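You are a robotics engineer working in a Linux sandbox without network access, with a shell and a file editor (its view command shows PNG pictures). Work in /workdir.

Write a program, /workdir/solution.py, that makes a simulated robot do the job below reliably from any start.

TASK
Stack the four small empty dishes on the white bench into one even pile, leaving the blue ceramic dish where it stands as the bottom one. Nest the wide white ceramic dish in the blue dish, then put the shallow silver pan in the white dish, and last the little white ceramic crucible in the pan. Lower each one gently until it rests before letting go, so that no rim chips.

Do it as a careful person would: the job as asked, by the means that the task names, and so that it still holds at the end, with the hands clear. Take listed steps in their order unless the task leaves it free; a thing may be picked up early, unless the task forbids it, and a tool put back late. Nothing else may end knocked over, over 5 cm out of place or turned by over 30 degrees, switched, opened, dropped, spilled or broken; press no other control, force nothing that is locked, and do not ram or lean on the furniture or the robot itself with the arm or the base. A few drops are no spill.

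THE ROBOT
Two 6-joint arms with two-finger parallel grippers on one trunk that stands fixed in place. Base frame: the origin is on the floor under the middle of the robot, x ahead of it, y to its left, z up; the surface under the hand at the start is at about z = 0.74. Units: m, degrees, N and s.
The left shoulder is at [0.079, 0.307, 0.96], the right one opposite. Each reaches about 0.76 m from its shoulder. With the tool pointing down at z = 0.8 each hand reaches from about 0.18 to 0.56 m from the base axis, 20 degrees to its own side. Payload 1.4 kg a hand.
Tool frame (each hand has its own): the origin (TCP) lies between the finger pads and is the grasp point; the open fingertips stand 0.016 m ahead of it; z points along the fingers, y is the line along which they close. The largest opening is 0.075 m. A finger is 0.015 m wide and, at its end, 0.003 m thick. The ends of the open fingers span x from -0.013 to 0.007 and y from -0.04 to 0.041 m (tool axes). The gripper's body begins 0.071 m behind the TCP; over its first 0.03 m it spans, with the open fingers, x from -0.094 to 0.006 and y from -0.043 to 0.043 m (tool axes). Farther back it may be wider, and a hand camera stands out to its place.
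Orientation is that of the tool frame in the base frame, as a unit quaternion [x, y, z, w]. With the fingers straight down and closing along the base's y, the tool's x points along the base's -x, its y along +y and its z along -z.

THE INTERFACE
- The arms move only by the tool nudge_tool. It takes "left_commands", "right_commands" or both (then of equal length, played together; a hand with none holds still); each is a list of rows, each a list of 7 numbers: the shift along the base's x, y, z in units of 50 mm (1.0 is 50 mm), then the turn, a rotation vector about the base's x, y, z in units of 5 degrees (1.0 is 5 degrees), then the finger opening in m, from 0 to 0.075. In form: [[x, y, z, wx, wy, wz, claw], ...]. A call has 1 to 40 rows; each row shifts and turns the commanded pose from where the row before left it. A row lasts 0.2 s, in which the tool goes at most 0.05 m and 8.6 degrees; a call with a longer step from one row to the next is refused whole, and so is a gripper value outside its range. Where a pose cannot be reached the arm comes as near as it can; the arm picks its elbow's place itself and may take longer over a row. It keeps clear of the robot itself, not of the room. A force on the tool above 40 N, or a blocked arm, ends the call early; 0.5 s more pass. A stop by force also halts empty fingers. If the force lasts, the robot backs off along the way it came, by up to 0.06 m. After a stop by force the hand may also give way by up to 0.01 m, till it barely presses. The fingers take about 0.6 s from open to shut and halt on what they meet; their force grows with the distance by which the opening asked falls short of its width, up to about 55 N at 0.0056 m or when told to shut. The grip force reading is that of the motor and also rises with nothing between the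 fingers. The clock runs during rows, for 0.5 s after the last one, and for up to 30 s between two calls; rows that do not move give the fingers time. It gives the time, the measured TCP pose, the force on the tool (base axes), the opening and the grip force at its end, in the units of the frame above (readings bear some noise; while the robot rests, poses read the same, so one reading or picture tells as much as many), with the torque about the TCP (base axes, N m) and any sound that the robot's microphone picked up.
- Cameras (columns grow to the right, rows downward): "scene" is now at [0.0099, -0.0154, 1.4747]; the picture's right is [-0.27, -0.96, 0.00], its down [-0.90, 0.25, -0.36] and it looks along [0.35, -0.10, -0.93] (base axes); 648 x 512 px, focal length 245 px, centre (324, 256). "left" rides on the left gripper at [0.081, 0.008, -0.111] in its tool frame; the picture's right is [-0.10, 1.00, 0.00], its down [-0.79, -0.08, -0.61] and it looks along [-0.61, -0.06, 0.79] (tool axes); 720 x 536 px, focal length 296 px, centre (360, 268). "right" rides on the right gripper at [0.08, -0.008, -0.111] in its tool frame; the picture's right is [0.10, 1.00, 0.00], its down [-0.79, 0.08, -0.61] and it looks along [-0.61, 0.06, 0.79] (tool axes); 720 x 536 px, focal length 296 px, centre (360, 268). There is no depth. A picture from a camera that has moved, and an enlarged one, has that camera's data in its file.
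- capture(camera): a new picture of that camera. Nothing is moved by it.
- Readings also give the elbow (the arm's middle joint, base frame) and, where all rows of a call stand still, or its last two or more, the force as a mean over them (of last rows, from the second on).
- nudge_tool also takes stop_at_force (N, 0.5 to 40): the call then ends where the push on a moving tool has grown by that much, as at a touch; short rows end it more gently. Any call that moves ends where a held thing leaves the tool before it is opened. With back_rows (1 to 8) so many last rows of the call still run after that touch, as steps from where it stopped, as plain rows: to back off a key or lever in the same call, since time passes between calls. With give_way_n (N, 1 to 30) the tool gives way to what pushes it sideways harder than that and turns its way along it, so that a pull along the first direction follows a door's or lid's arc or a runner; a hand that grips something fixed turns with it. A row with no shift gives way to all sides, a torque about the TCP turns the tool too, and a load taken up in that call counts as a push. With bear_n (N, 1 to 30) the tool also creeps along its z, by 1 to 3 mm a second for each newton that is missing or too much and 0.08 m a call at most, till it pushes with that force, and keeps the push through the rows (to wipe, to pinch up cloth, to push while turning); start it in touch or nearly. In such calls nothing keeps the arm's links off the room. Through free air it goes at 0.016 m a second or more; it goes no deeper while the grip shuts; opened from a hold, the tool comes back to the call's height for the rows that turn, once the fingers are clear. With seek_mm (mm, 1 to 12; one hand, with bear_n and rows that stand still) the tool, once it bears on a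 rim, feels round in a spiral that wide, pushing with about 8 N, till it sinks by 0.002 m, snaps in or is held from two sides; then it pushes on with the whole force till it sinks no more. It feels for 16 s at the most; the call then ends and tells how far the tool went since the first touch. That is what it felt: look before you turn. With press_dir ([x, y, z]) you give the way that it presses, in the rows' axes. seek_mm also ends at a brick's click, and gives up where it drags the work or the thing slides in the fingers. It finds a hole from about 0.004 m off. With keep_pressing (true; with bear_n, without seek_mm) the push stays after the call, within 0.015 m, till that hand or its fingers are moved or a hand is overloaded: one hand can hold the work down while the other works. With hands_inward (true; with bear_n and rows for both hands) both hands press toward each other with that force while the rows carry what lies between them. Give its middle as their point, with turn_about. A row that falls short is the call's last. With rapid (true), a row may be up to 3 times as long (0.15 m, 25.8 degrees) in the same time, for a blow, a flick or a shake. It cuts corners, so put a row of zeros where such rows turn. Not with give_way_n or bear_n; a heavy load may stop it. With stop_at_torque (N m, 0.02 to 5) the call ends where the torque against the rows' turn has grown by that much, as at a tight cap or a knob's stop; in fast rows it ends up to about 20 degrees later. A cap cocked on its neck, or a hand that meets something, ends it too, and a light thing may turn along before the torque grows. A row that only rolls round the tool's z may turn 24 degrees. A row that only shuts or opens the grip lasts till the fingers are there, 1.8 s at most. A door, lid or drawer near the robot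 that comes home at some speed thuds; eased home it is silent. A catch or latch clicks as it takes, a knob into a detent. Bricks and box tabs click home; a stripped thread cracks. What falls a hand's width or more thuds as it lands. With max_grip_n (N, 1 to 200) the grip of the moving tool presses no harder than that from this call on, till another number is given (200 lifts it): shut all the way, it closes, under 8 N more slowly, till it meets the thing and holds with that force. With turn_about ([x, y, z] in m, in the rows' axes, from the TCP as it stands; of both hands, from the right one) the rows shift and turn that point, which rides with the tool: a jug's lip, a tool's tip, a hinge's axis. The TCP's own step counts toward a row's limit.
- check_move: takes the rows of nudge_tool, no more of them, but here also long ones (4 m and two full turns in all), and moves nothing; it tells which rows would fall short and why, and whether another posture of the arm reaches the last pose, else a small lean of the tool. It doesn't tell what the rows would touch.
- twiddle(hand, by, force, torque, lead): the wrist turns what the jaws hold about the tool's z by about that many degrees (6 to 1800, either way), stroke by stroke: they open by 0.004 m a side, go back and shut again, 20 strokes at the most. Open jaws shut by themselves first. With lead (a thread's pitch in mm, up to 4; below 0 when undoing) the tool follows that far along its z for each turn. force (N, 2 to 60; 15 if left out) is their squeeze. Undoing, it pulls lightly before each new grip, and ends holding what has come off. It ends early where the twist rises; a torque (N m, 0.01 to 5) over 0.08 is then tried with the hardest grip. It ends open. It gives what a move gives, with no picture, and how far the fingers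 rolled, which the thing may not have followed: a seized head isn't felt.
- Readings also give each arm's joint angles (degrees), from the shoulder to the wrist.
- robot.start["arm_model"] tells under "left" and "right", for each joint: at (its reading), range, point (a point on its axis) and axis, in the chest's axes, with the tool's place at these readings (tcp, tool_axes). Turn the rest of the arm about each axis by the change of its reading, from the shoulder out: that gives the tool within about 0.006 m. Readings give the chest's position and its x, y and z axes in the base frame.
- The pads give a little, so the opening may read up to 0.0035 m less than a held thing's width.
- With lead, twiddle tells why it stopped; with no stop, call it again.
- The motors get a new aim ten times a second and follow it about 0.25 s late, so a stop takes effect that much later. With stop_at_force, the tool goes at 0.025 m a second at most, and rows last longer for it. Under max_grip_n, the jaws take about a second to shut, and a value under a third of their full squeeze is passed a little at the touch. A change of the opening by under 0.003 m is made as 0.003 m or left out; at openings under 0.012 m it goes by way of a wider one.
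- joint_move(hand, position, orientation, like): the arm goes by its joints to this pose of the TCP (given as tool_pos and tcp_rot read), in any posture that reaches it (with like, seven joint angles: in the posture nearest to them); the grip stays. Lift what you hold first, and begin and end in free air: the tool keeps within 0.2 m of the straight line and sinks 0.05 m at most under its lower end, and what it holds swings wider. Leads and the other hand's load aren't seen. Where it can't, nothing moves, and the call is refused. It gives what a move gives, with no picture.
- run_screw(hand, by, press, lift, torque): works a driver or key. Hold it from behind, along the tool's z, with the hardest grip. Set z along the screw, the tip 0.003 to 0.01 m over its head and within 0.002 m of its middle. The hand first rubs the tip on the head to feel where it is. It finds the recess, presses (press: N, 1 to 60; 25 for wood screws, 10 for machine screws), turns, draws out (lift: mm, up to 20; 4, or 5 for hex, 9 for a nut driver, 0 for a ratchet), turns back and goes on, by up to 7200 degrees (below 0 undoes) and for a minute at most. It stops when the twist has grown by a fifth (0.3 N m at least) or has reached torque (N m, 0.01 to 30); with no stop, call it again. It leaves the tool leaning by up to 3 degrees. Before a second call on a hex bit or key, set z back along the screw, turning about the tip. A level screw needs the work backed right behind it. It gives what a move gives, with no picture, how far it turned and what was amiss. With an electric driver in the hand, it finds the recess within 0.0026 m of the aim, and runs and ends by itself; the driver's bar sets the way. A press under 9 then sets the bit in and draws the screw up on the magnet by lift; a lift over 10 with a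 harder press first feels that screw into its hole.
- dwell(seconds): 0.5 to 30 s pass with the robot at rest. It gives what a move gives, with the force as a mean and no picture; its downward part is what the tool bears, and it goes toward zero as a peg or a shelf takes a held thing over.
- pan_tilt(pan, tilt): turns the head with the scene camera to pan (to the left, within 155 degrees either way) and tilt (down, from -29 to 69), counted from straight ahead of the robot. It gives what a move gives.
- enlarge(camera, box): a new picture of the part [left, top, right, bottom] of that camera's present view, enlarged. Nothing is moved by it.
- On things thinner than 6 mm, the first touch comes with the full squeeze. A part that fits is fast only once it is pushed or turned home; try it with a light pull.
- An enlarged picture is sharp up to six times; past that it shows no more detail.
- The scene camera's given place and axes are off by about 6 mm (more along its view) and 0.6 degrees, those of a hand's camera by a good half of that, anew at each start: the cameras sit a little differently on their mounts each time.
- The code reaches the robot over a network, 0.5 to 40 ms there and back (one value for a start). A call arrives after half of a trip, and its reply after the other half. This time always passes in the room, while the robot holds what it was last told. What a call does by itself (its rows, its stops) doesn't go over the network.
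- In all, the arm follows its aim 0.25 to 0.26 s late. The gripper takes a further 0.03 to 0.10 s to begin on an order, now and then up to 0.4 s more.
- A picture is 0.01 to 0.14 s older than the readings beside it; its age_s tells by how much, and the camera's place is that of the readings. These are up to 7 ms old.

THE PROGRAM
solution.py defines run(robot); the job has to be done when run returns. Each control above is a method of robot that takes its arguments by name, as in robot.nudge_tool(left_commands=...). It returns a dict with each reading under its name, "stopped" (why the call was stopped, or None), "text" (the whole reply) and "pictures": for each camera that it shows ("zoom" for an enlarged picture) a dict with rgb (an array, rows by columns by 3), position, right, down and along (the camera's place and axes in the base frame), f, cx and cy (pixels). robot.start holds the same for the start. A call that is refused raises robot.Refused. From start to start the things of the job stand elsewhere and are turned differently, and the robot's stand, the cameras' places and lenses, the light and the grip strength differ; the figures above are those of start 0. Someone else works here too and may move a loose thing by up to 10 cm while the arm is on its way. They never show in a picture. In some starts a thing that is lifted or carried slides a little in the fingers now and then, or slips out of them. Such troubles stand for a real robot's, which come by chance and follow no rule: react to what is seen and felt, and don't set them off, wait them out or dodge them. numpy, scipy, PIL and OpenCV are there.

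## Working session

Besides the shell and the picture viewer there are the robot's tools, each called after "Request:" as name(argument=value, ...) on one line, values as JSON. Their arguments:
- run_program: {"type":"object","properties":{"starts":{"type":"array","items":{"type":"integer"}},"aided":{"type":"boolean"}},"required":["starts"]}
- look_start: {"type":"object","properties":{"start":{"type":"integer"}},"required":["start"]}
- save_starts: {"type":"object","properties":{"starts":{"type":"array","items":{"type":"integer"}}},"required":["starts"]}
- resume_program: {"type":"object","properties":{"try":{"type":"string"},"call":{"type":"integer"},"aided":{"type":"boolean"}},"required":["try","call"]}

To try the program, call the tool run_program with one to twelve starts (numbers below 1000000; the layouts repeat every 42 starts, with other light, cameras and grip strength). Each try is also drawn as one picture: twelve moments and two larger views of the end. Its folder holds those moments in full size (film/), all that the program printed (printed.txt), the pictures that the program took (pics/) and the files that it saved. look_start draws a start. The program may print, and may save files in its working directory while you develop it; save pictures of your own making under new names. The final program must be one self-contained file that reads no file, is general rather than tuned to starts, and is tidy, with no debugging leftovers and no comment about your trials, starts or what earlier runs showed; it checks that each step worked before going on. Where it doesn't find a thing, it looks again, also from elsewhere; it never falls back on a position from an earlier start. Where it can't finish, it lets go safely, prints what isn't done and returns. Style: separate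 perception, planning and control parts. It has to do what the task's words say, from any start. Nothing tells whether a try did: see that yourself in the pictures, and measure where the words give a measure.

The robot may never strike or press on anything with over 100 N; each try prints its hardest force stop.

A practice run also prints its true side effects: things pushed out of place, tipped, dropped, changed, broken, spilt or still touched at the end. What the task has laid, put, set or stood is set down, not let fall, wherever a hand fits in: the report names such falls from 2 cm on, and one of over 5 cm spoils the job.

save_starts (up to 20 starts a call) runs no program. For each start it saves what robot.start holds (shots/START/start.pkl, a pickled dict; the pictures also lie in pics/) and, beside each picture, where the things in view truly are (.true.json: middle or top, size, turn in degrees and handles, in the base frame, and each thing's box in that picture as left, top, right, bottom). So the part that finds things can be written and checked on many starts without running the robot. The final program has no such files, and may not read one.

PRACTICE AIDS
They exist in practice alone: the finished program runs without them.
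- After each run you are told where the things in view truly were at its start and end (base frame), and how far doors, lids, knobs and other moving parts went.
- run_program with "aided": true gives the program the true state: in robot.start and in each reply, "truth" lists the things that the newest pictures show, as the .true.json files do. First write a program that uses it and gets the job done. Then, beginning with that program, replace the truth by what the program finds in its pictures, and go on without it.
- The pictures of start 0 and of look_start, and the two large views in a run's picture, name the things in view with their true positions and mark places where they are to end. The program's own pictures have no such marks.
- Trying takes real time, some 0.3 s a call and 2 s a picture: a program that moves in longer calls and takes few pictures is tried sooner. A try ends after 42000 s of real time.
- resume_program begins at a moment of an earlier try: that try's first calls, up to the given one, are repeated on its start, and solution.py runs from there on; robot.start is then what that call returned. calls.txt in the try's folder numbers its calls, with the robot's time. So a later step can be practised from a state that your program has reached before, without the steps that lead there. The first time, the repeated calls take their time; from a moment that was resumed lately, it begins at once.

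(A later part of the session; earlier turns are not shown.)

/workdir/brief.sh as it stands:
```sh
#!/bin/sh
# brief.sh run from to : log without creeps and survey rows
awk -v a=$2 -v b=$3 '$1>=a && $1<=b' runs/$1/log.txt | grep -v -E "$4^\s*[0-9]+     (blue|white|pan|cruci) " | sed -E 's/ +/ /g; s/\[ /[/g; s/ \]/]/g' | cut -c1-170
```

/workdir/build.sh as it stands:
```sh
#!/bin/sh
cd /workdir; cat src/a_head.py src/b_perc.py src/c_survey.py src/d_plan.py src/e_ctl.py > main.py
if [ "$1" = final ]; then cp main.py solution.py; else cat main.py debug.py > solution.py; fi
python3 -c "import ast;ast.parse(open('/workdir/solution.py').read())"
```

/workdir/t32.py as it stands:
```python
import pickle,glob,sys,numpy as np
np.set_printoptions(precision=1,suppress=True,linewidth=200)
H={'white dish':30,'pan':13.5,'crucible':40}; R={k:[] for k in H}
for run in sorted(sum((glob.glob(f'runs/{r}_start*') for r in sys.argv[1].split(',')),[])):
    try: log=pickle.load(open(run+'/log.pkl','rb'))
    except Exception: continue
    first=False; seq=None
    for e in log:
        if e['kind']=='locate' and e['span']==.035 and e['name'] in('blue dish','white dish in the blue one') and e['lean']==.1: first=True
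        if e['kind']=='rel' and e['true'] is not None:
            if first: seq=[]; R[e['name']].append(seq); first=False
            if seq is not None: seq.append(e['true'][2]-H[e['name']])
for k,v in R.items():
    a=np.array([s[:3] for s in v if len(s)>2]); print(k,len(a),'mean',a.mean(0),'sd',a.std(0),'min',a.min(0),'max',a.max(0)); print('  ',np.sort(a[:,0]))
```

Request:
run_program(starts=[63,56,59,62,81,129], aided=true)

```text
start 63: the program ran to its end; ended at 351 s after 189 calls; force stops 0; side effects: none; picture: runs/039_start63/film.png
truly, at the start (base frame, m): etching dish middle [0.494, 0.019, 0.755], turned 123.0 degrees; rinsing dish middle [0.469, -0.165, 0.76], turned -33.0 degrees; weighing pan middle [0.472, -0.324, 0.748], turned 133.0 degrees; crucible middle [0.473, 0.18, 0.76], turned -20.0 degrees; lower grip lever middle [0.592, -0.281, 0.872], turned to 0.0 degrees (shut 0.0, open 55.0); upper left grip jaw middle [0.638, -0.364, 0.995], slid to 0.0 (shut 0.0, open 0.003); sanding disc middle [0.635, 0.395, 0.965], turned to 0.0 degrees (shut 0.0, open 360.0); upper right grip jaw middle [0.638, -0.395, 0.995], slid to 0.0 (shut 0.0, open 0.003); upper grip lever middle [0.592, -0.478, 0.922], turned to 0.0 degrees (shut 0.0, open 55.0); belt sander power switch middle [0.67, 0.395, 0.799], turned to -0.0 degrees (shut 0.0, open 24.0); crosshead middle [0.642, -0.385, 1.219], slid to -0.0 (shut 0.0, open 0.28); belt tension lever middle [0.692, 0.205, 0.944], turned to -0.0 degrees (shut 0.0, open 40.0)
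truly, at the end (base frame, m): etching dish middle [0.469, -0.166, 0.778], turned 94.0 degrees; rinsing dish middle [0.469, -0.166, 0.76], turned -33.0 degrees; weighing pan middle [0.472, -0.166, 0.775], turned 154.0 degrees; crucible middle [0.469, -0.167, 0.791], turned -58.0 degrees; upper grip lever middle [0.592, -0.478, 0.922], turned to 0.0 degrees (shut 0.0, open 55.0); sanding disc middle [0.635, 0.395, 0.965], turned to 0.0 degrees (shut 0.0, open 360.0); upper right grip jaw middle [0.638, -0.395, 0.995], slid to 0.0 (shut 0.0, open 0.003); lower grip lever middle [0.592, -0.281, 0.872], turned to 0.0 degrees (shut 0.0, open 55.0)
truly, parts that move: lower grip lever turns from 0 (shut) to 55 (open) degrees: 0 at the start, 0 to 0 on the way, 0 at the end; upper left grip jaw slides from 0 (shut) to 3 (open) mm: 0 at the start, 0 to 0 on the way, 0 at the end; sanding disc turns from 0 (shut) to 360 (open) degrees: 0 at the start, 0 to 0 on the way, 0 at the end; upper right grip jaw slides from 0 (shut) to 3 (open) mm: 0 at the start, 0 to 0 on the way, 0 at the end; upper grip lever turns from 0 (shut) to 55 (open) degrees: 0 at the start, 0 to 0 on the way, 0 at the end; belt sander power switch turns from 0 (shut) to 24 (open) degrees: -0 at the start, -0 to -0 on the way, -0 at the end; crosshead slides from 0 (shut) to 280 (open) mm: -0 at the start, -0 to -0 on the way, -0 at the end; belt tension lever turns from 0 (shut) to 40 (open) degrees: -0 at the start, -0 to -0 on the way, -0 at the end
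189 The four dishes are in one even pile.
189 END off [ 0  0 13] [3 0 2] [ 0 -1 31]

start 56: the program ran to its end; ended at 266 s after 181 calls; force stops 0; side effects: none; picture: runs/039_start56/film.png
truly, at the start (base frame, m): etching dish middle [0.461, 0.237, 0.755], turned 17.0 degrees; rinsing dish middle [0.552, 0.035, 0.76], turned 164.0 degrees; weighing pan middle [0.54, -0.151, 0.748], turned 45.0 degrees; crucible middle [0.484, 0.414, 0.76], turned -90.0 degrees; lower grip lever middle [0.642, -0.181, 0.872], turned to 0.0 degrees (shut 0.0, open 55.0); upper left grip jaw middle [0.688, -0.264, 0.995], slid to 0.0 (shut 0.0, open 0.003); upper right grip jaw middle [0.688, -0.295, 0.995], slid to 0.0 (shut 0.0, open 0.003); upper grip lever middle [0.642, -0.378, 0.922], turned to 0.0 degrees (shut 0.0, open 55.0)
truly, at the end (base frame, m): etching dish middle [0.554, 0.036, 0.781], turned -9.0 degrees; rinsing dish middle [0.553, 0.036, 0.76], turned 164.0 degrees; weighing pan middle [0.555, 0.036, 0.777], turned 57.0 degrees; crucible middle [0.553, 0.033, 0.794], turned -90.0 degrees; crosshead down button middle [0.562, -0.693, 0.998], slid to -0.0 (shut 0.0, open 0.004); crosshead up button middle [0.562, -0.693, 1.04], slid to -0.0 (shut 0.0, open 0.004); tensile test button middle [0.562, -0.693, 0.945], slid to -0.0 (shut 0.0, open 0.004)
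truly, parts that move: lower grip lever turns from 0 (shut) to 55 (open) degrees: 0 at the start, 0 to 0 on the way, 0 at the end; upper left grip jaw slides from 0 (shut) to 3 (open) mm: 0 at the start, 0 to 0 on the way, 0 at the end; upper right grip jaw slides from 0 (shut) to 3 (open) mm: 0 at the start, 0 to 0 on the way, 0 at the end; upper grip lever turns from 0 (shut) to 55 (open) degrees: 0 at the start, 0 to 0 on the way, 0 at the end; crosshead down button slides from 0 (shut) to 4 (open) mm: -0 at the start, -0 to -0 on the way, -0 at the end; tensile test button slides from 0 (shut) to 4 (open) mm: -0 at the start, -0 to -0 on the way, -0 at the end; belt tension lever turns from 0 (shut) to 40 (open) degrees: -0 at the start, -0 to -0 on the way, -0 at the end; belt sander power switch turns from 0 (shut) to 24 (open) degrees: -0 at the start, -0 to -0 on the way, -0 at the end
181 The four dishes are in one even pile.
181 END off [ 1  0 16] [2 0 4] [ 0 -3 34]

start 59: the program ran to its end; ended at 232 s after 155 calls; force stops 0; side effects: none; picture: runs/039_start59/film.png
truly, at the start (base frame, m): etching dish middle [0.571, 0.196, 0.755], turned 93.0 degrees; rinsing dish middle [0.502, 0.015, 0.76], turned 59.0 degrees; weighing pan middle [0.624, -0.149, 0.748], turned 74.0 degrees; crucible middle [0.58, 0.369, 0.76], turned 6.0 degrees
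truly, at the end (base frame, m): etching dish middle [0.502, 0.015, 0.782], turned 69.0 degrees; rinsing dish middle [0.502, 0.015, 0.76], turned 59.0 degrees; weighing pan middle [0.503, 0.015, 0.778], turned 81.0 degrees; crucible middle [0.503, 0.014, 0.795], turned -54.0 degrees
truly, parts that move: sanding disc turns from 0 (shut) to 360 (open) degrees: 0 at the start, 0 to 0 on the way, 0 at the end; belt tension lever turns from 0 (shut) to 40 (open) degrees: -0 at the start, -0 to -0 on the way, -0 at the end; belt sander power switch turns from 0 (shut) to 24 (open) degrees: -0 at the start, -0 to -0 on the way, -0 at the end; lower grip lever turns from 0 (shut) to 55 (open) degrees: 0 at the start, 0 to 0 on the way, 0 at the end; lower left grip jaw slides from 0 (shut) to 3 (open) mm: 0 at the start, 0 to 0 on the way, 0 at the end; lower right grip jaw slides from 0 (shut) to 3 (open) mm: 0 at the start, 0 to 0 on the way, 0 at the end; upper left grip jaw slides from 0 (shut) to 3 (open) mm: 0 at the start, 0 to 0 on the way, 0 at the end; upper grip lever turns from 0 (shut) to 55 (open) degrees: 0 at the start, 0 to 0 on the way, 0 at the end
155 The four dishes are in one even pile.
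155 END off [ 0  0 17] [1 0 5] [ 1 -1 35]

start 62: the program ran to its end; ended at 231 s after 161 calls; force stops 0; side effects: none; picture: runs/039_start62/film.png
truly, at the start (base frame, m): etching dish middle [0.508, -0.007, 0.755], turned 154.0 degrees; rinsing dish middle [0.57, -0.287, 0.76], turned -146.0 degrees; weighing pan middle [0.494, -0.494, 0.748], turned 146.0 degrees; crucible middle [0.4, 0.136, 0.76], turned 158.0 degrees; sanding disc middle [0.685, 0.395, 0.965], turned to 0.0 degrees (shut 0.0, open 360.0); lower grip lever middle [0.642, -0.281, 0.872], turned to 0.0 degrees (shut 0.0, open 55.0); upper left grip jaw middle [0.688, -0.364, 0.995], slid to 0.0 (shut 0.0, open 0.003); upper right grip jaw middle [0.688, -0.395, 0.995], slid to 0.0 (shut 0.0, open 0.003); belt sander power switch middle [0.72, 0.395, 0.799], turned to -0.0 degrees (shut 0.0, open 24.0); lower left grip jaw middle [0.688, -0.364, 0.859], slid to 0.0 (shut 0.0, open 0.003)
truly, at the end (base frame, m): etching dish middle [0.57, -0.288, 0.781], turned 130.0 degrees; rinsing dish middle [0.57, -0.288, 0.76], turned -146.0 degrees; weighing pan middle [0.573, -0.288, 0.777], turned 166.0 degrees; crucible middle [0.572, -0.288, 0.794], turned 156.0 degrees
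truly, parts that move: sanding disc turns from 0 (shut) to 360 (open) degrees: 0 at the start, 0 to 0 on the way, 0 at the end; lower grip lever turns from 0 (shut) to 55 (open) degrees: 0 at the start, 0 to 0 on the way, 0 at the end; upper left grip jaw slides from 0 (shut) to 3 (open) mm: 0 at the start, 0 to 0 on the way, 0 at the end; upper right grip jaw slides from 0 (shut) to 3 (open) mm: 0 at the start, 0 to 0 on the way, 0 at the end; belt sander power switch turns from 0 (shut) to 24 (open) degrees: -0 at the start, -0 to -0 on the way, -0 at the end; lower left grip jaw slides from 0 (shut) to 3 (open) mm: 0 at the start, 0 to 0 on the way, 0 at the end; upper grip lever turns from 0 (shut) to 55 (open) degrees: 0 at the start, 0 to 0 on the way, 0 at the end; lower right grip jaw slides from 0 (shut) to 3 (open) mm: 0 at the start, 0 to 0 on the way, 0 at the end
161 The four dishes are in one even pile.
161 END off [ 0  0 16] [3 0 4] [ 2  0 34]

start 81: the program ran to its end; ended at 274 s after 181 calls; force stops 0; side effects: none; picture: runs/039_start81/film.png
truly, at the start (base frame, m): etching dish middle [0.441, 0.01, 0.755], turned -63.0 degrees; rinsing dish middle [0.442, -0.234, 0.76], turned 110.0 degrees; weighing pan middle [0.58, -0.485, 0.748], turned 139.0 degrees; crucible middle [0.589, 0.086, 0.76], turned 51.0 degrees; lower grip lever middle [0.642, -0.281, 0.872], turned to 0.0 degrees (shut 0.0, open 55.0); sanding disc middle [0.685, 0.395, 0.965], turned to 0.0 degrees (shut 0.0, open 360.0); upper grip lever middle [0.642, -0.478, 0.922], turned to 0.0 degrees (shut 0.0, open 55.0); lower left grip jaw middle [0.688, -0.364, 0.859], slid to 0.0 (shut 0.0, open 0.003); lower right grip jaw middle [0.688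, -0.395, 0.859], slid to 0.0 (shut 0.0, open 0.003); belt sander power switch middle [0.72, 0.395, 0.799], turned to -0.0 degrees (shut 0.0, open 24.0)
truly, at the end (base frame, m): etching dish middle [0.442, -0.235, 0.78], turned -75.0 degrees; rinsing dish middle [0.442, -0.235, 0.76], turned 110.0 degrees; weighing pan middle [0.445, -0.234, 0.776], turned 165.0 degrees; crucible middle [0.443, -0.234, 0.793], turned 54.0 degrees; upper grip lever middle [0.642, -0.478, 0.922], turned to 0.0 degrees (shut 0.0, open 55.0)
truly, parts that move: lower grip lever turns from 0 (shut) to 55 (open) degrees: 0 at the start, 0 to 0 on the way, 0 at the end; sanding disc turns from 0 (shut) to 360 (open) degrees: 0 at the start, 0 to 0 on the way, 0 at the end; upper grip lever turns from 0 (shut) to 55 (open) degrees: 0 at the start, 0 to 0 on the way, 0 at the end; lower left grip jaw slides from 0 (shut) to 3 (open) mm: 0 at the start, 0 to 0 on the way, 0 at the end; lower right grip jaw slides from 0 (shut) to 3 (open) mm: 0 at the start, 0 to 0 on the way, 0 at the end; belt sander power switch turns from 0 (shut) to 24 (open) degrees: -0 at the start, -0 to -0 on the way, -0 at the end; upper left grip jaw slides from 0 (shut) to 3 (open) mm: 0 at the start, 0 to 0 on the way, 0 at the end; upper right grip jaw slides from 0 (shut) to 3 (open) mm: 0 at the start, 0 to 0 on the way, 0 at the end
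 99 PLAN crucible left 0.89 [-28.   0.] [-12.   0.] RELAY [452.  -8. 780.]
181 The four dishes are in one even pile.
181 END off [ 0  0 15] [3 1 3] [ 1  1 33]

start 129: the program ran to its end; ended at 307 s after 189 calls; force stops 0; side effects: none; picture: runs/039_start129/film.png
truly, at the start (base frame, m): etching dish middle [0.498, 0.138, 0.755], turned -49.0 degrees; rinsing dish middle [0.585, -0.04, 0.76], turned -7.0 degrees; weighing pan middle [0.522, -0.184, 0.748], turned -100.0 degrees; crucible middle [0.456, 0.33, 0.76], turned -155.0 degrees; lower grip lever middle [0.692, -0.281, 0.872], turned to 0.0 degrees (shut 0.0, open 55.0); sanding disc middle [0.735, 0.395, 0.965], turned to 0.0 degrees (shut 0.0, open 360.0)
truly, at the end (base frame, m): etching dish middle [0.584, -0.04, 0.782], turned -72.0 degrees; rinsing dish middle [0.584, -0.04, 0.76], turned -7.0 degrees; weighing pan middle [0.585, -0.039, 0.778], turned -96.0 degrees; crucible middle [0.586, -0.04, 0.795], turned 177.0 degrees
truly, parts that move: lower grip lever turns from 0 (shut) to 55 (open) degrees: 0 at the start, 0 to 0 on the way, 0 at the end; sanding disc turns from 0 (shut) to 360 (open) degrees: 0 at the start, 0 to 0 on the way, 0 at the end; lower left grip jaw slides from 0 (shut) to 3 (open) mm: 0 at the start, 0 to 0 on the way, 0 at the end; lower right grip jaw slides from 0 (shut) to 3 (open) mm: 0 at the start, 0 to 0 on the way, 0 at the end; upper grip lever turns from 0 (shut) to 55 (open) degrees: 0 at the start, 0 to 0 on the way, 0 at the end; upper left grip jaw slides from 0 (shut) to 3 (open) mm: 0 at the start, 0 to 0 on the way, 0 at the end; upper right grip jaw slides from 0 (shut) to 3 (open) mm: 0 at the start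, 0 to 0 on the way, 0 at the end; belt tension lever turns from 0 (shut) to 40 (open) degrees: -0 at the start, -0 to -0 on the way, -0 at the end
112 PLAN crucible left 0.85 [-28.   0.] [  0. -24.] RELAY [500.  64. 780.]
189 The four dishes are in one even pile.
189 END off [ 0  0 17] [1 1 5] [ 2  0 35]
```

Request:
run_program(starts=[64,65,66,67,68,69,70,71,72,73,74,75], aided=true)

```text
start 64: the program ran to its end; ended at 292 s after 197 calls; force stops 0; side effects: none; picture: runs/040_start64/film.png
truly, at the start (base frame, m): etching dish middle [0.501, 0.05, 0.755], turned 115.0 degrees; rinsing dish middle [0.386, -0.289, 0.76], turned -136.0 degrees; weighing pan middle [0.428, -0.454, 0.748], turned -72.0 degrees; crucible middle [0.497, 0.193, 0.76], turned 79.0 degrees; sanding disc middle [0.635, 0.445, 0.965], turned to 0.0 degrees (shut 0.0, open 360.0); lower grip lever middle [0.592, -0.231, 0.872], turned to 0.0 degrees (shut 0.0, open 55.0); upper grip lever middle [0.592, -0.428, 0.922], turned to 0.0 degrees (shut 0.0, open 55.0); upper left grip jaw middle [0.638, -0.314, 0.995], slid to 0.0 (shut 0.0, open 0.003); upper right grip jaw middle [0.638, -0.345, 0.995], slid to 0.0 (shut 0.0, open 0.003); lower left grip jaw middle [0.638, -0.314, 0.859], slid to 0.0 (shut 0.0, open 0.003); lower right grip jaw middle [0.638, -0.345, 0.859], slid to 0.0 (shut 0.0, open 0.003); belt sander power switch middle [0.67, 0.445, 0.799], turned to -0.0 degrees (shut 0.0, open 24.0); belt tension lever middle [0.692, 0.255, 0.944], turned to -0.0 degrees (shut 0.0, open 40.0); crosshead middle [0.642, -0.335, 1.219], slid to -0.0 (shut 0.0, open 0.28)
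truly, at the end (base frame, m): etching dish middle [0.386, -0.289, 0.782], turned 52.0 degrees; rinsing dish middle [0.386, -0.289, 0.76], turned -137.0 degrees; weighing pan middle [0.39, -0.289, 0.778], turned -33.0 degrees; crucible middle [0.388, -0.289, 0.794], turned 67.0 degrees; upper grip lever middle [0.592, -0.428, 0.922], turned to 0.0 degrees (shut 0.0, open 55.0); crosshead down button middle [0.512, -0.742, 0.998], slid to -0.0 (shut 0.0, open 0.004); crosshead up button middle [0.512, -0.742, 1.04], slid to -0.0 (shut 0.0, open 0.004); tensile test button middle [0.512, -0.742, 0.945], slid to -0.0 (shut 0.0, open 0.004); sanding disc middle [0.635, 0.445, 0.965], turned to 0.0 degrees (shut 0.0, open 360.0)
truly, parts that move: sanding disc turns from 0 (shut) to 360 (open) degrees: 0 at the start, 0 to 0 on the way, 0 at the end; lower grip lever turns from 0 (shut) to 55 (open) degrees: 0 at the start, 0 to 0 on the way, 0 at the end; upper grip lever turns from 0 (shut) to 55 (open) degrees: 0 at the start, 0 to 0 on the way, 0 at the end; upper left grip jaw slides from 0 (shut) to 3 (open) mm: 0 at the start, 0 to 0 on the way, 0 at the end; upper right grip jaw slides from 0 (shut) to 3 (open) mm: 0 at the start, 0 to 0 on the way, 0 at the end; lower left grip jaw slides from 0 (shut) to 3 (open) mm: 0 at the start, 0 to 0 on the way, 0 at the end; lower right grip jaw slides from 0 (shut) to 3 (open) mm: 0 at the start, 0 to 0 on the way, 0 at the end; belt sander power switch turns from 0 (shut) to 24 (open) degrees: -0 at the start, -0 to -0 on the way, -0 at the end
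104 PLAN crucible left 1.00 [-18.   0.] [0. 0.] RELAY [404.  -8. 780.]
197 The four dishes are in one even pile.
197 END off [ 0  0 17] [4 0 5] [ 2  0 34]

start 65: the program ran to its end; ended at 203 s after 139 calls; force stops 0; side effects: none; picture: runs/040_start65/film.png
truly, at the start (base frame, m): etching dish middle [0.591, -0.047, 0.755], turned 27.0 degrees; rinsing dish middle [0.538, -0.232, 0.76], turned -4.0 degrees; weighing pan middle [0.545, -0.418, 0.748], turned 122.0 degrees; crucible middle [0.468, -0.006, 0.76], turned 51.0 degrees; sanding disc middle [0.735, 0.395, 0.965], turned to 0.0 degrees (shut 0.0, open 360.0); lower grip lever middle [0.692, -0.281, 0.872], turned to 0.0 degrees (shut 0.0, open 55.0)
truly, at the end (base frame, m): etching dish middle [0.538, -0.232, 0.781], turned 28.0 degrees; rinsing dish middle [0.538, -0.233, 0.76], turned -4.0 degrees; weighing pan middle [0.539, -0.232, 0.777], turned 138.0 degrees; crucible middle [0.539, -0.233, 0.794], turned 51.0 degrees
truly, parts that move: sanding disc turns from 0 (shut) to 360 (open) degrees: 0 at the start, 0 to 0 on the way, 0 at the end; lower grip lever turns from 0 (shut) to 55 (open) degrees: 0 at the start, 0 to 0 on the way, 0 at the end; upper grip lever turns from 0 (shut) to 55 (open) degrees: 0 at the start, 0 to 0 on the way, 0 at the end; lower right grip jaw slides from 0 (shut) to 3 (open) mm: 0 at the start, 0 to 0 on the way, 0 at the end; lower left grip jaw slides from 0 (shut) to 3 (open) mm: 0 at the start, 0 to 0 on the way, 0 at the end; upper right grip jaw slides from 0 (shut) to 3 (open) mm: 0 at the start, 0 to 0 on the way, 0 at the end; test speed dial turns from 0 (shut) to 240 (open) degrees: 120 at the start,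 120 to 120 on the way, 120 at the end; upper left grip jaw slides from 0 (shut) to 3 (open) mm: 0 at the start, 0 to 0 on the way, 0 at the end
139 The four dishes are in one even pile.
139 END off [ 0  1 16] [1 1 4] [ 1  0 34]

start 66: the program ran to its end; ended at 272 s after 173 calls; force stops 0; side effects: none; picture: runs/040_start66/film.png
truly, at the start (base frame, m): etching dish middle [0.511, -0.081, 0.755], turned 48.0 degrees; rinsing dish middle [0.6, -0.276, 0.76], turned -177.0 degrees; weighing pan middle [0.552, -0.411, 0.748], turned -151.0 degrees; crucible middle [0.573, 0.104, 0.76], turned 72.0 degrees; sanding disc middle [0.735, 0.395, 0.965], turned to 0.0 degrees (shut 0.0, open 360.0); lower grip lever middle [0.692, -0.281, 0.872], turned to 0.0 degrees (shut 0.0, open 55.0)
truly, at the end (base frame, m): etching dish middle [0.6, -0.276, 0.781], turned 36.0 degrees; rinsing dish middle [0.6, -0.276, 0.76], turned -177.0 degrees; weighing pan middle [0.602, -0.275, 0.778], turned -144.0 degrees; crucible middle [0.6, -0.275, 0.794], turned 59.0 degrees
truly, parts that move: sanding disc turns from 0 (shut) to 360 (open) degrees: 0 at the start, 0 to 0 on the way, 0 at the end; lower grip lever turns from 0 (shut) to 55 (open) degrees: 0 at the start, 0 to 0 on the way, 0 at the end; lower left grip jaw slides from 0 (shut) to 3 (open) mm: 0 at the start, 0 to 0 on the way, 0 at the end; upper grip lever turns from 0 (shut) to 55 (open) degrees: 0 at the start, 0 to 0 on the way, 0 at the end; lower right grip jaw slides from 0 (shut) to 3 (open) mm: 0 at the start, 0 to 0 on the way, 0 at the end; upper left grip jaw slides from 0 (shut) to 3 (open) mm: 0 at the start, 0 to 0 on the way, 0 at the end; upper right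 grip jaw slides from 0 (shut) to 3 (open) mm: 0 at the start, 0 to 0 on the way, 0 at the end; crosshead slides from 0 (shut) to 280 (open) mm: -0 at the start, -0 to -0 on the way, -0 at the end
101 PLAN crucible left 0.90 [-28.   0.] [0. 0.] RELAY [500.  -8. 780.]
173 The four dishes are in one even pile.
173 END off [ 0  0 16] [2 1 5] [ 0  1 34]

start 67: the program ran to its end; ended at 332 s after 219 calls; force stops 0; side effects: none; picture: runs/040_start67/film.png
truly, at the start (base frame, m): etching dish middle [0.578, 0.058, 0.755], turned -162.0 degrees; rinsing dish middle [0.605, -0.171, 0.76], turned 131.0 degrees; weighing pan middle [0.539, -0.35, 0.748], turned -27.0 degrees; crucible middle [0.604, 0.189, 0.76], turned -72.0 degrees; lower grip lever middle [0.692, -0.181, 0.872], turned to 0.0 degrees (shut 0.0, open 55.0); upper grip lever middle [0.692, -0.378, 0.922], turned to 0.0 degrees (shut 0.0, open 55.0); upper left grip jaw middle [0.738, -0.264, 0.995], slid to 0.0 (shut 0.0, open 0.003); upper right grip jaw middle [0.738, -0.295, 0.995], slid to 0.0 (shut 0.0, open 0.003); lower left grip jaw middle [0.738, -0.264, 0.859], slid to 0.0 (shut 0.0, open 0.003); lower right grip jaw middle [0.738, -0.295, 0.859], slid to 0.0 (shut 0.0, open 0.003)
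truly, at the end (base frame, m): etching dish middle [0.605, -0.171, 0.781], turned 166.0 degrees; rinsing dish middle [0.605, -0.171, 0.76], turned 132.0 degrees; weighing pan middle [0.608, -0.172, 0.778], turned -25.0 degrees; crucible middle [0.603, -0.17, 0.794], turned -71.0 degrees
truly, parts that move: lower grip lever turns from 0 (shut) to 55 (open) degrees: 0 at the start, 0 to 0 on the way, 0 at the end; upper grip lever turns from 0 (shut) to 55 (open) degrees: 0 at the start, 0 to 0 on the way, 0 at the end; upper left grip jaw slides from 0 (shut) to 3 (open) mm: 0 at the start, 0 to 0 on the way, 0 at the end; upper right grip jaw slides from 0 (shut) to 3 (open) mm: 0 at the start, 0 to 0 on the way, 0 at the end; lower left grip jaw slides from 0 (shut) to 3 (open) mm: 0 at the start, 0 to 0 on the way, 0 at the end; lower right grip jaw slides from 0 (shut) to 3 (open) mm: 0 at the start, 0 to 0 on the way, 0 at the end; test speed dial turns from 0 (shut) to 240 (open) degrees: 120 at the start, 120 to 120 on the way, 120 at the end; tensile test button slides from 0 (shut) to 4 (open) mm: -0 at the start, -0 to -0 on the way, -0 at the end
121 PLAN crucible left 0.90 [-28.   0.] [0. 0.] RELAY [500.  -8. 780.]
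219 The four dishes are in one even pile.
219 END off [ 0  0 16] [ 3 -1  5] [-2  1 34]

start 68: the program ran to its end; ended at 270 s after 185 calls; force stops 0; side effects: none; picture: runs/040_start68/film.png
truly, at the start (base frame, m): etching dish middle [0.589, 0.206, 0.755], turned -81.0 degrees; rinsing dish middle [0.523, 0.002, 0.76], turned 94.0 degrees; weighing pan middle [0.555, -0.208, 0.748], turned -90.0 degrees; crucible middle [0.398, 0.339, 0.76], turned -133.0 degrees; lower grip lever middle [0.642, -0.231, 0.872], turned to 0.0 degrees (shut 0.0, open 55.0); sanding disc middle [0.685, 0.445, 0.965], turned to 0.0 degrees (shut 0.0, open 360.0)
truly, at the end (base frame, m): etching dish middle [0.525, 0.004, 0.781], turned -105.0 degrees; rinsing dish middle [0.525, 0.004, 0.76], turned 95.0 degrees; weighing pan middle [0.527, 0.005, 0.777], turned -81.0 degrees; crucible middle [0.524, 0.003, 0.794], turned -122.0 degrees
truly, parts that move: lower grip lever turns from 0 (shut) to 55 (open) degrees: 0 at the start, 0 to 0 on the way, 0 at the end; sanding disc turns from 0 (shut) to 360 (open) degrees: 0 at the start, 0 to 0 on the way, 0 at the end; belt sander power switch turns from 0 (shut) to 24 (open) degrees: -0 at the start, -0 to -0 on the way, -0 at the end; belt tension lever turns from 0 (shut) to 40 (open) degrees: -0 at the start, -0 to -0 on the way, -0 at the end; lower left grip jaw slides from 0 (shut) to 3 (open) mm: 0 at the start, 0 to 0 on the way, 0 at the end; lower right grip jaw slides from 0 (shut) to 3 (open) mm: 0 at the start, 0 to 0 on the way, 0 at the end; upper left grip jaw slides from 0 (shut) to 3 (open) mm: 0 at the start, 0 to 0 on the way, 0 at the end; upper grip lever turns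 from 0 (shut) to 55 (open) degrees: 0 at the start, 0 to 0 on the way, 0 at the end
185 The four dishes are in one even pile.
185 END off [ 0  0 16] [2 1 4] [-1 -1 34]

start 69: the program ran to its end; ended at 562 s after 315 calls; force stops 0; side effects: none; picture: runs/040_start69/film.png
truly, at the start (base frame, m): etching dish middle [0.556, 0.094, 0.755], turned -4.0 degrees; rinsing dish middle [0.598, -0.046, 0.76], turned 2.0 degrees; weighing pan middle [0.49, -0.255, 0.748], turned 130.0 degrees; crucible middle [0.492, 0.244, 0.76], turned -48.0 degrees; upper grip lever middle [0.692, -0.278, 0.922], turned to 0.0 degrees (shut 0.0, open 55.0); lower grip lever middle [0.692, -0.081, 0.872], turned to 0.0 degrees (shut 0.0, open 55.0); upper right grip jaw middle [0.738, -0.195, 0.995], slid to 0.0 (shut 0.0, open 0.003); upper left grip jaw middle [0.738, -0.164, 0.995], slid to 0.0 (shut 0.0, open 0.003); lower right grip jaw middle [0.738, -0.195, 0.859], slid to 0.0 (shut 0.0, open 0.003); lower left grip jaw middle [0.738, -0.164, 0.859], slid to 0.0 (shut 0.0, open 0.003)
truly, at the end (base frame, m): etching dish middle [0.598, -0.047, 0.782], turned 14.0 degrees; rinsing dish middle [0.598, -0.047, 0.76], turned 2.0 degrees; weighing pan middle [0.6, -0.045, 0.779], turned 139.0 degrees; crucible middle [0.597, -0.046, 0.795], turned -37.0 degrees; crosshead down button middle [0.612, -0.592, 0.998], slid to -0.0 (shut 0.0, open 0.004); tensile test button middle [0.612, -0.592, 0.945], slid to -0.0 (shut 0.0, open 0.004)
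truly, parts that move: upper grip lever turns from 0 (shut) to 55 (open) degrees: 0 at the start, 0 to 0 on the way, 0 at the end; lower grip lever turns from 0 (shut) to 55 (open) degrees: 0 at the start, 0 to 0 on the way, 0 at the end; upper right grip jaw slides from 0 (shut) to 3 (open) mm: 0 at the start, 0 to 0 on the way, 0 at the end; upper left grip jaw slides from 0 (shut) to 3 (open) mm: 0 at the start, 0 to 0 on the way, 0 at the end; lower right grip jaw slides from 0 (shut) to 3 (open) mm: 0 at the start, 0 to 0 on the way, 0 at the end; lower left grip jaw slides from 0 (shut) to 3 (open) mm: 0 at the start, 0 to 0 on the way, 0 at the end; crosshead up button slides from 0 (shut) to 4 (open) mm: -0 at the start, -0 to -0 on the way, -0 at the end; tensile test button slides from 0 (shut) to 4 (open) mm: -0 at the start, -0 to -0 on the way, -0 at the end
  7 PLAN white dish left 0.99 [ 0. 15.] [-12.   0.] RELAY [524.  88. 770.]
 64 Looking again: the right arm stopped: stopped in row 7 (right hand): the held thing left the tool; the commanded pose is now the measured one.
 90 Looking again: the right arm stopped: stopped in row 11 (right hand): the held thing left the tool; the commanded pose is now the measured one.
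 98 PLAN white dish left 1.00 [ 0. 15.] [0. 0.] RELAY [524.  88. 770.]
115 Looking again: the left arm stopped: stopped in row 25 (left hand): the held thing left the tool; the commanded pose is now the measured one.
242 PLAN crucible left 0.87 [-28.   0.] [  0. -12.] RELAY [500.  16. 780.]
315 The four dishes are in one even pile.
315 END off [ 0  0 17] [2 2 6] [-1  1 35]

start 70: the program ran to its end; ended at 288 s after 182 calls; force stops 0; side effects: none; picture: runs/040_start70/film.png
truly, at the start (base frame, m): etching dish middle [0.517, 0.011, 0.755], turned 53.0 degrees; rinsing dish middle [0.505, -0.168, 0.76], turned 97.0 degrees; weighing pan middle [0.57, -0.322, 0.748], turned 25.0 degrees; crucible middle [0.52, 0.167, 0.76], turned -88.0 degrees; lower grip lever middle [0.642, -0.231, 0.872], turned to 0.0 degrees (shut 0.0, open 55.0); upper grip lever middle [0.642, -0.428, 0.922], turned to 0.0 degrees (shut 0.0, open 55.0); upper left grip jaw middle [0.688, -0.314, 0.995], slid to 0.0 (shut 0.0, open 0.003); lower left grip jaw middle [0.688, -0.314, 0.859], slid to 0.0 (shut 0.0, open 0.003); lower right grip jaw middle [0.688, -0.345, 0.859], slid to 0.0 (shut 0.0, open 0.003); sanding disc middle [0.685, 0.445, 0.965], turned to 0.0 degrees (shut 0.0, open 360.0); crosshead middle [0.692, -0.335, 1.219], slid to -0.0 (shut 0.0, open 0.28)
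truly, at the end (base frame, m): etching dish middle [0.505, -0.169, 0.781], turned 28.0 degrees; rinsing dish middle [0.505, -0.169, 0.76], turned 97.0 degrees; weighing pan middle [0.507, -0.168, 0.778], turned 49.0 degrees; crucible middle [0.503, -0.169, 0.794], turned -88.0 degrees; upper grip lever middle [0.642, -0.428, 0.922], turned to 0.0 degrees (shut 0.0, open 55.0)
truly, parts that move: lower grip lever turns from 0 (shut) to 55 (open) degrees: 0 at the start, 0 to 0 on the way, 0 at the end; upper grip lever turns from 0 (shut) to 55 (open) degrees: 0 at the start, 0 to 0 on the way, 0 at the end; upper left grip jaw slides from 0 (shut) to 3 (open) mm: 0 at the start, 0 to 0 on the way, 0 at the end; lower left grip jaw slides from 0 (shut) to 3 (open) mm: 0 at the start, 0 to 0 on the way, 0 at the end; lower right grip jaw slides from 0 (shut) to 3 (open) mm: 0 at the start, 0 to 0 on the way, 0 at the end; sanding disc turns from 0 (shut) to 360 (open) degrees: 0 at the start, 0 to 0 on the way, 0 at the end; crosshead slides from 0 (shut) to 280 (open) mm: -0 at the start, -0 to -0 on the way, -0 at the end; upper right grip jaw slides from 0 (shut) to 3 (open) mm: 0 at the start, 0 to 0 on the way, 0 at the end
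 99 PLAN crucible left 0.90 [-18.   0.] [  0. -24.] RELAY [452.  -8. 780.]
109 Looking again: the crucible is not where it was.
115 PLAN crucible left 0.77 [-28.   0.] [0. 0.] RELAY [452.  -8. 780.]
182 The four dishes are in one even pile.
182 END off [ 0  0 16] [2 1 5] [-2  0 34]

start 71: the program ran to its end; ended at 280 s after 173 calls; force stops 0; side effects: none; picture: runs/040_start71/film.png
truly, at the start (base frame, m): etching dish middle [0.573, 0.271, 0.755], turned 21.0 degrees; rinsing dish middle [0.604, 0.059, 0.76], turned 90.0 degrees; weighing pan middle [0.496, -0.088, 0.748], turned -22.0 degrees; crucible middle [0.517, 0.464, 0.76], turned -119.0 degrees
truly, at the end (base frame, m): etching dish middle [0.603, 0.06, 0.778], turned -14.0 degrees; rinsing dish middle [0.603, 0.06, 0.76], turned 90.0 degrees; weighing pan middle [0.604, 0.059, 0.775], turned -4.0 degrees; crucible middle [0.604, 0.06, 0.791], turned -118.0 degrees
truly, parts that move: sanding disc turns from 0 (shut) to 360 (open) degrees: 0 at the start, 0 to 0 on the way, 0 at the end; belt sander power switch turns from 0 (shut) to 24 (open) degrees: -0 at the start, -0 to -0 on the way, -0 at the end; belt tension lever turns from 0 (shut) to 40 (open) degrees: -0 at the start, -0 to -0 on the way, -0 at the end; lower grip lever turns from 0 (shut) to 55 (open) degrees: 0 at the start, 0 to 0 on the way, 0 at the end; lower left grip jaw slides from 0 (shut) to 3 (open) mm: 0 at the start, 0 to 0 on the way, 0 at the end; lower right grip jaw slides from 0 (shut) to 3 (open) mm: 0 at the start, 0 to 0 on the way, 0 at the end; upper left grip jaw slides from 0 (shut) to 3 (open) mm: 0 at the start, 0 to 0 on the way, 0 at the end; upper right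 grip jaw slides from 0 (shut) to 3 (open) mm: 0 at the start, 0 to 0 on the way, 0 at the end
 26 Looking again: the left arm stopped: stopped in row 7 (left hand): the held thing left the tool; the commanded pose is now the measured one.
173 The four dishes are in one even pile.
173 END off [ 0  0 13] [ 1 -1  2] [ 1  0 31]

start 72: the program ran to its end; ended at 211 s after 142 calls; force stops 0; side effects: none; picture: runs/040_start72/film.png
truly, at the start (base frame, m): etching dish middle [0.477, -0.152, 0.755], turned -83.0 degrees; rinsing dish middle [0.576, -0.341, 0.76], turned -148.0 degrees; weighing pan middle [0.564, -0.515, 0.748], turned -149.0 degrees; crucible middle [0.458, -0.034, 0.76], turned 4.0 degrees; upper grip lever middle [0.692, -0.478, 0.922], turned to 0.0 degrees (shut 0.0, open 55.0); lower grip lever middle [0.692, -0.281, 0.872], turned to 0.0 degrees (shut 0.0, open 55.0)
truly, at the end (base frame, m): etching dish middle [0.576, -0.341, 0.779], turned -96.0 degrees; rinsing dish middle [0.576, -0.341, 0.76], turned -148.0 degrees; weighing pan middle [0.578, -0.342, 0.775], turned -146.0 degrees; crucible middle [0.575, -0.343, 0.792], turned 5.0 degrees
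truly, parts that move: upper grip lever turns from 0 (shut) to 55 (open) degrees: 0 at the start, 0 to 0 on the way, 0 at the end; lower grip lever turns from 0 (shut) to 55 (open) degrees: 0 at the start, 0 to 0 on the way, 0 at the end; lower left grip jaw slides from 0 (shut) to 3 (open) mm: 0 at the start, 0 to 0 on the way, 0 at the end; lower right grip jaw slides from 0 (shut) to 3 (open) mm: 0 at the start, 0 to 0 on the way, 0 at the end; upper left grip jaw slides from 0 (shut) to 3 (open) mm: 0 at the start, 0 to 0 on the way, 0 at the end; upper right grip jaw slides from 0 (shut) to 3 (open) mm: 0 at the start, 0 to 0 on the way, 0 at the end; crosshead slides from 0 (shut) to 280 (open) mm: -0 at the start, -0 to -0 on the way, -0 at the end; test speed dial turns from 0 (shut) to 240 (open) degrees: 120 at the start, 120 to 120 on the way, 120 at the end
142 The four dishes are in one even pile.
142 END off [ 0  0 14] [ 2 -1  2] [-1 -2 32]

start 73: the program ran to its end; ended at 232 s after 149 calls; force stops 0; side effects: none; picture: runs/040_start73/film.png
truly, at the start (base frame, m): etching dish middle [0.585, -0.001, 0.755], turned 165.0 degrees; rinsing dish middle [0.535, -0.329, 0.76], turned 109.0 degrees; weighing pan middle [0.551, -0.605, 0.748], turned 145.0 degrees; crucible middle [0.459, -0.012, 0.76], turned -128.0 degrees; sanding disc middle [0.735, 0.395, 0.965], turned to 0.0 degrees (shut 0.0, open 360.0); lower grip lever middle [0.692, -0.281, 0.872], turned to 0.0 degrees (shut 0.0, open 55.0)
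truly, at the end (base frame, m): etching dish middle [0.535, -0.329, 0.781], turned 140.0 degrees; rinsing dish middle [0.535, -0.329, 0.76], turned 109.0 degrees; weighing pan middle [0.536, -0.329, 0.777], turned 170.0 degrees; crucible middle [0.537, -0.329, 0.793], turned -124.0 degrees
truly, parts that move: sanding disc turns from 0 (shut) to 360 (open) degrees: 0 at the start, 0 to 0 on the way, 0 at the end; lower grip lever turns from 0 (shut) to 55 (open) degrees: 0 at the start, 0 to 0 on the way, 0 at the end; lower left grip jaw slides from 0 (shut) to 3 (open) mm: 0 at the start, 0 to 0 on the way, 0 at the end; lower right grip jaw slides from 0 (shut) to 3 (open) mm: 0 at the start, 0 to 0 on the way, 0 at the end; upper left grip jaw slides from 0 (shut) to 3 (open) mm: 0 at the start, 0 to 0 on the way, 0 at the end; upper grip lever turns from 0 (shut) to 55 (open) degrees: 0 at the start, 0 to 0 on the way, 0 at the end; upper right grip jaw slides from 0 (shut) to 3 (open) mm: 0 at the start, 0 to 0 on the way, 0 at the end; belt tension lever turns from 0 (shut) to 40 (open) degrees: -0 at the start, -0 to -0 on the way, -0 at the end
109 Looking again: the crucible is not where it was.
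149 The four dishes are in one even pile.
149 END off [ 0  0 16] [1 0 4] [ 2  0 33]

start 74: the program ran to its end; ended at 268 s after 172 calls; force stops 0; side effects: none; picture: runs/040_start74/film.png
truly, at the start (base frame, m): etching dish middle [0.509, -0.046, 0.755], turned -26.0 degrees; rinsing dish middle [0.549, -0.225, 0.76], turned -117.0 degrees; weighing pan middle [0.503, -0.416, 0.748], turned 82.0 degrees; crucible middle [0.511, 0.112, 0.76], turned 165.0 degrees; upper grip lever middle [0.642, -0.378, 0.922], turned to 0.0 degrees (shut 0.0, open 55.0); upper right grip jaw middle [0.688, -0.295, 0.995], slid to 0.0 (shut 0.0, open 0.003); upper left grip jaw middle [0.688, -0.264, 0.995], slid to 0.0 (shut 0.0, open 0.003); lower grip lever middle [0.642, -0.181, 0.872], turned to 0.0 degrees (shut 0.0, open 55.0); lower right grip jaw middle [0.688, -0.295, 0.859], slid to 0.0 (shut 0.0, open 0.003); lower left grip jaw middle [0.688, -0.264, 0.859], slid to 0.0 (shut 0.0, open 0.003); sanding disc middle [0.685, 0.495, 0.965], turned to 0.0 degrees (shut 0.0, open 360.0); test speed dial middle [0.558, -0.706, 0.852], turned to 120.0 degrees (shut 0.0, open 240.0); crosshead middle [0.692, -0.285, 1.219], slid to -0.0 (shut 0.0, open 0.28); belt tension lever middle [0.742, 0.305, 0.944], turned to -0.0 degrees (shut 0.0, open 40.0)
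truly, at the end (base frame, m): etching dish middle [0.547, -0.225, 0.779], turned -37.0 degrees; rinsing dish middle [0.548, -0.225, 0.76], turned -117.0 degrees; weighing pan middle [0.549, -0.225, 0.775], turned 96.0 degrees; crucible middle [0.55, -0.226, 0.791], turned 161.0 degrees; crosshead down button middle [0.562, -0.693, 0.998], slid to -0.0 (shut 0.0, open 0.004); crosshead up button middle [0.562, -0.693, 1.04], slid to -0.0 (shut 0.0, open 0.004); tensile test button middle [0.562, -0.693, 0.945], slid to -0.0 (shut 0.0, open 0.004)
truly, parts that move: upper grip lever turns from 0 (shut) to 55 (open) degrees: 0 at the start, 0 to 0 on the way, 0 at the end; upper right grip jaw slides from 0 (shut) to 3 (open) mm: 0 at the start, 0 to 0 on the way, 0 at the end; upper left grip jaw slides from 0 (shut) to 3 (open) mm: 0 at the start, 0 to 0 on the way, 0 at the end; lower grip lever turns from 0 (shut) to 55 (open) degrees: 0 at the start, 0 to 0 on the way, 0 at the end; lower right grip jaw slides from 0 (shut) to 3 (open) mm: 0 at the start, 0 to 0 on the way, 0 at the end; lower left grip jaw slides from 0 (shut) to 3 (open) mm: 0 at the start, 0 to 0 on the way, 0 at the end; sanding disc turns from 0 (shut) to 360 (open) degrees: 0 at the start, 0 to 0 on the way, 0 at the end; test speed dial turns from 0 (shut) to 240 (open) degrees: 120 at the start, 120 to 120 on the way, 120 at the end
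101 PLAN crucible left 0.90 [-28.   0.] [0. 0.] RELAY [476.  -8. 780.]
172 The four dishes are in one even pile.
172 END off [-1  0 14] [1 0 2] [ 2 -1 31]

start 75: the program ran to its end; ended at 263 s after 169 calls; force stops 0; side effects: none; picture: runs/040_start75/film.png
truly, at the start (base frame, m): etching dish middle [0.517, 0.278, 0.755], turned -22.0 degrees; rinsing dish middle [0.56, 0.053, 0.76], turned 11.0 degrees; weighing pan middle [0.434, -0.214, 0.748], turned 158.0 degrees; crucible middle [0.461, 0.477, 0.76], turned -131.0 degrees; lower grip lever middle [0.642, -0.231, 0.872], turned to 0.0 degrees (shut 0.0, open 55.0)
truly, at the end (base frame, m): etching dish middle [0.559, 0.053, 0.781], turned -59.0 degrees; rinsing dish middle [0.559, 0.053, 0.76], turned 12.0 degrees; weighing pan middle [0.562, 0.053, 0.777], turned -167.0 degrees; crucible middle [0.56, 0.055, 0.794], turned -167.0 degrees; upper grip lever middle [0.642, -0.428, 0.922], turned to 0.0 degrees (shut 0.0, open 55.0)
truly, parts that move: lower grip lever turns from 0 (shut) to 55 (open) degrees: 0 at the start, 0 to 0 on the way, 0 at the end; upper grip lever turns from 0 (shut) to 55 (open) degrees: 0 at the start, 0 to 0 on the way, 0 at the end; belt tension lever turns from 0 (shut) to 40 (open) degrees: -0 at the start, -0 to -0 on the way, -0 at the end; sanding disc turns from 0 (shut) to 360 (open) degrees: 0 at the start, 0 to 0 on the way, 0 at the end; belt sander power switch turns from 0 (shut) to 24 (open) degrees: -0 at the start, -0 to -0 on the way, -0 at the end; lower left grip jaw slides from 0 (shut) to 3 (open) mm: 0 at the start, 0 to 0 on the way, 0 at the end; upper left grip jaw slides from 0 (shut) to 3 (open) mm: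 0 at the start, 0 to 0 on the way, 0 at the end; lower right grip jaw slides from 0 (shut) to 3 (open) mm: 0 at the start, 0 to 0 on the way, 0 at the end
 61 Looking again: the pan is not where it was.
169 The four dishes are in one even pile.
169 END off [ 0  0 16] [3 0 4] [ 1  2 34]
```

```bash
cd /workdir && ./build.sh final && cp solution.py good_v2_untested.py && cp -r src src_v2b && ./build.sh; for s in "70 99 118" "73 100 117" "75 53 68"; do set -- $s; echo "== $1"; ./brief.sh 040_start$1 $2 $3 'creep|travel|fit white|fit pan|fingers|' | cut -c1-140; done; echo == 69; ./brief.sh 040_start69 55 122 'travel|fit|srch|calib|SURVEY|' | grep -B3 STOP | cut -c1-130
```

```text
== 70
 99 fit cruci 0.40 [490.4 -194.5 812.6] moved [-11.4 -23.2 0.1] tilt [0.8 0.] T[520. 167. 760.] foot 0.74 tilt 0
 99 SURVEY pile 3
 99 PLAN crucible left 0.90 [-18. 0.] [0. -24.] RELAY [452. -8. 780.]
104 calibrate left [476. 304. 740.] True [-1.7 -3.5 -3.8]
106 srch cruci 0.74 [519.5 168.8 775.4] moved [4.5 0.5 -4.6] tilt [1.8 -0.1] T[520. 167. 760.] foot 0.74 tilt 0
109 fit cruci 0.22 [534.6 181.6 783.9] moved [13. 12.9 3.9] tilt [-4. 3.] T[566. 219. 760.] foot 0.74 tilt 0
109 Looking again: the crucible is not where it was.
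115 fit cruci 0.39 [487.9 -192.8 814.7] moved [-14.4 -20.2 2.2] tilt [0. 0.] T[566. 219. 760.] foot 0.74 tilt 0
115 SURVEY pile 3
115 PLAN crucible left 0.77 [-28. 0.] [0. 0.] RELAY [452. -8. 780.]
117 srch cruci 0.71 [565. 220.2 773.1] moved [4.4 1. -6.9] tilt [1.9 0.] T[566. 219. 760.] foot 0.74 tilt 0
== 73
104 fit cruci 0.46 [493.9 -346. 812.1] moved [-33. -15.6 -0.4] tilt [0.8 -0.6] T[459. -12. 760.] foot 0.74 tilt 0
104 SURVEY pile 3
104 PLAN crucible right 0.98 [-18. 0.] [12. 0.] 
106 srch cruci 0.75 [491.7 -45.2 787.9] moved [42.1 -31.9 7.9] tilt [-3.9 -1.5] T[490. -62. 760.] foot 0.74 tilt 0
109 fit cruci 0.24 [485.7 -62.5 783.3] moved [-2.1 -15.8 3.3] tilt [-3.8 0.5] T[503. -85. 760.] foot 0.74 tilt 0
109 Looking again: the crucible is not where it was.
115 fit cruci 0.45 [500.5 -351.7 803.1] moved [-26.8 -20.1 -9.4] tilt [1.4 0.5] T[503. -85. 760.] foot 0.74 tilt 0
115 SURVEY pile 3
115 PLAN crucible right 0.77 [-28. 0.] [0. 0.] 
117 srch cruci 0.72 [507.1 -71.1 790.] moved [12.3 16.2 10.] tilt [-3.8 -1.4] T[503. -85. 760.] foot 0.74 tilt 0
== 75
 57 calibrate right [476. -344. 740.] True [-2.8 0.6 -2.4]
 59 srch pan 0.61 [437.4 -210.8 758.9] moved [-3.8 1. 5.4] tilt [-2.1 -1.9] T[437. -220. 748.] foot 0.74 tilt 0
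 61 Looking again: the pan is not where it was.
 67 SURVEY pile 2
 67 PLAN pan right 0.34 [0. -19.] [-12. 36.] 
== 69
 57 creep z 771.6 err [-0.2 -1.5 -3.2] [-0. -0.1 -0.3] F [1.3, 0.2, 1.1] w 0.012
 58 fingers (0.0, 7) 0.0046 50.8
 59 creep z 795.0 err [-0.8 -0.1 -2.] [0.2 0. 0.] F [-0.2, 0.6, -3.9] w 0.0046
 61 STOP stopped in row 7 (right hand): the held thing left the tool; the commanded pose is now the measured one
--
 83 creep z 774.0 err [0.4 0.3 -0.9] [0.3 -0.2 0.1] F [0.8, 1.5, 1.7] w 0.012
 84 fingers (0.0, 7) 0.0029 51.3
 85 creep z 800.1 err [1. 1.8 1.5] [0.4 -0.7 -0.1] F [2.0, 1.0, -4.7] w 0.0029
 87 STOP stopped in row 11 (right hand): the held thing left the tool; the commanded pose is now the measured one
--
108 creep z 784.2 err [0.1 1.7 1.6] [-0.1 -0.1 0.3] F [-2.4, 2.2, 1.5] w 0.0115
109 fingers (0.0, 7) 0.0042 50.0
110 creep z 812.5 err [0.9 0.1 2.6] [-0.4 -0.8 0.] F [-0.3, 0.0, -4.1] w 0.0042
112 STOP stopped in row 25 (left hand): the held thing left the tool; the commanded pose is now the measured one
```

```bash
cd /workdir && python3 t32.py 034,039,040; ./brief.sh 040_start75 59 61 'creep|travel|' | cut -c1-150; grep -h "SOUND" runs/0{34,39,40}*/log.txt | head -5; grep -h "STOP" runs/0[234]*/log.txt | grep -c "held thing"
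```

```text
white dish 28 mean [23.5 20.7 10. ] sd [5.6 1.6 4.1] min [11. 16.  6.] max [34. 23. 23.]
   [11. 12. 13. 16. 17. 18. 20. 22. 23. 24. 24. 24. 24. 24. 24. 25. 25. 25. 26. 26. 27. 27. 28. 29. 29. 30. 30. 34.]
pan 26 mean [19.  18.3  9. ] sd [3.9 2.  4.2] min [ 6.3 14.2  4.3] max [23.2 22.2 22.2]
   [ 6.3 12.2 14.2 15.2 16.2 16.2 17.2 17.2 18.2 18.2 19.2 19.2 20.2 20.2 20.2 20.2 21.2 21.2 22.2 22.2 22.2 22.2 22.2 23.2 23.2 23.2]
crucible 25 mean [23.1 18.3  8.2] sd [3.7 3.3 3.8] min [15.  6.  4.] max [31. 22. 20.]
   [15. 18. 19. 20. 20. 20. 20. 21. 21. 21. 23. 23. 23. 23. 23. 24. 24. 24. 26. 26. 27. 28. 29. 29. 31.]
 59 srch pan 0.61 [437.4 -210.8 758.9] moved [-3.8 1. 5.4] tilt [-2.1 -1.9] T[437. -220. 748.] foot 0.74 tilt 0
 61 fit pan 0.10 [436.7 -213.5 751.4] moved [2.1 -0.2 -2.1] tilt [0.3 0.2] T[465. -273. 748.] foot 0.74 tilt 0
 61 Looking again: the pan is not where it was.
18
```

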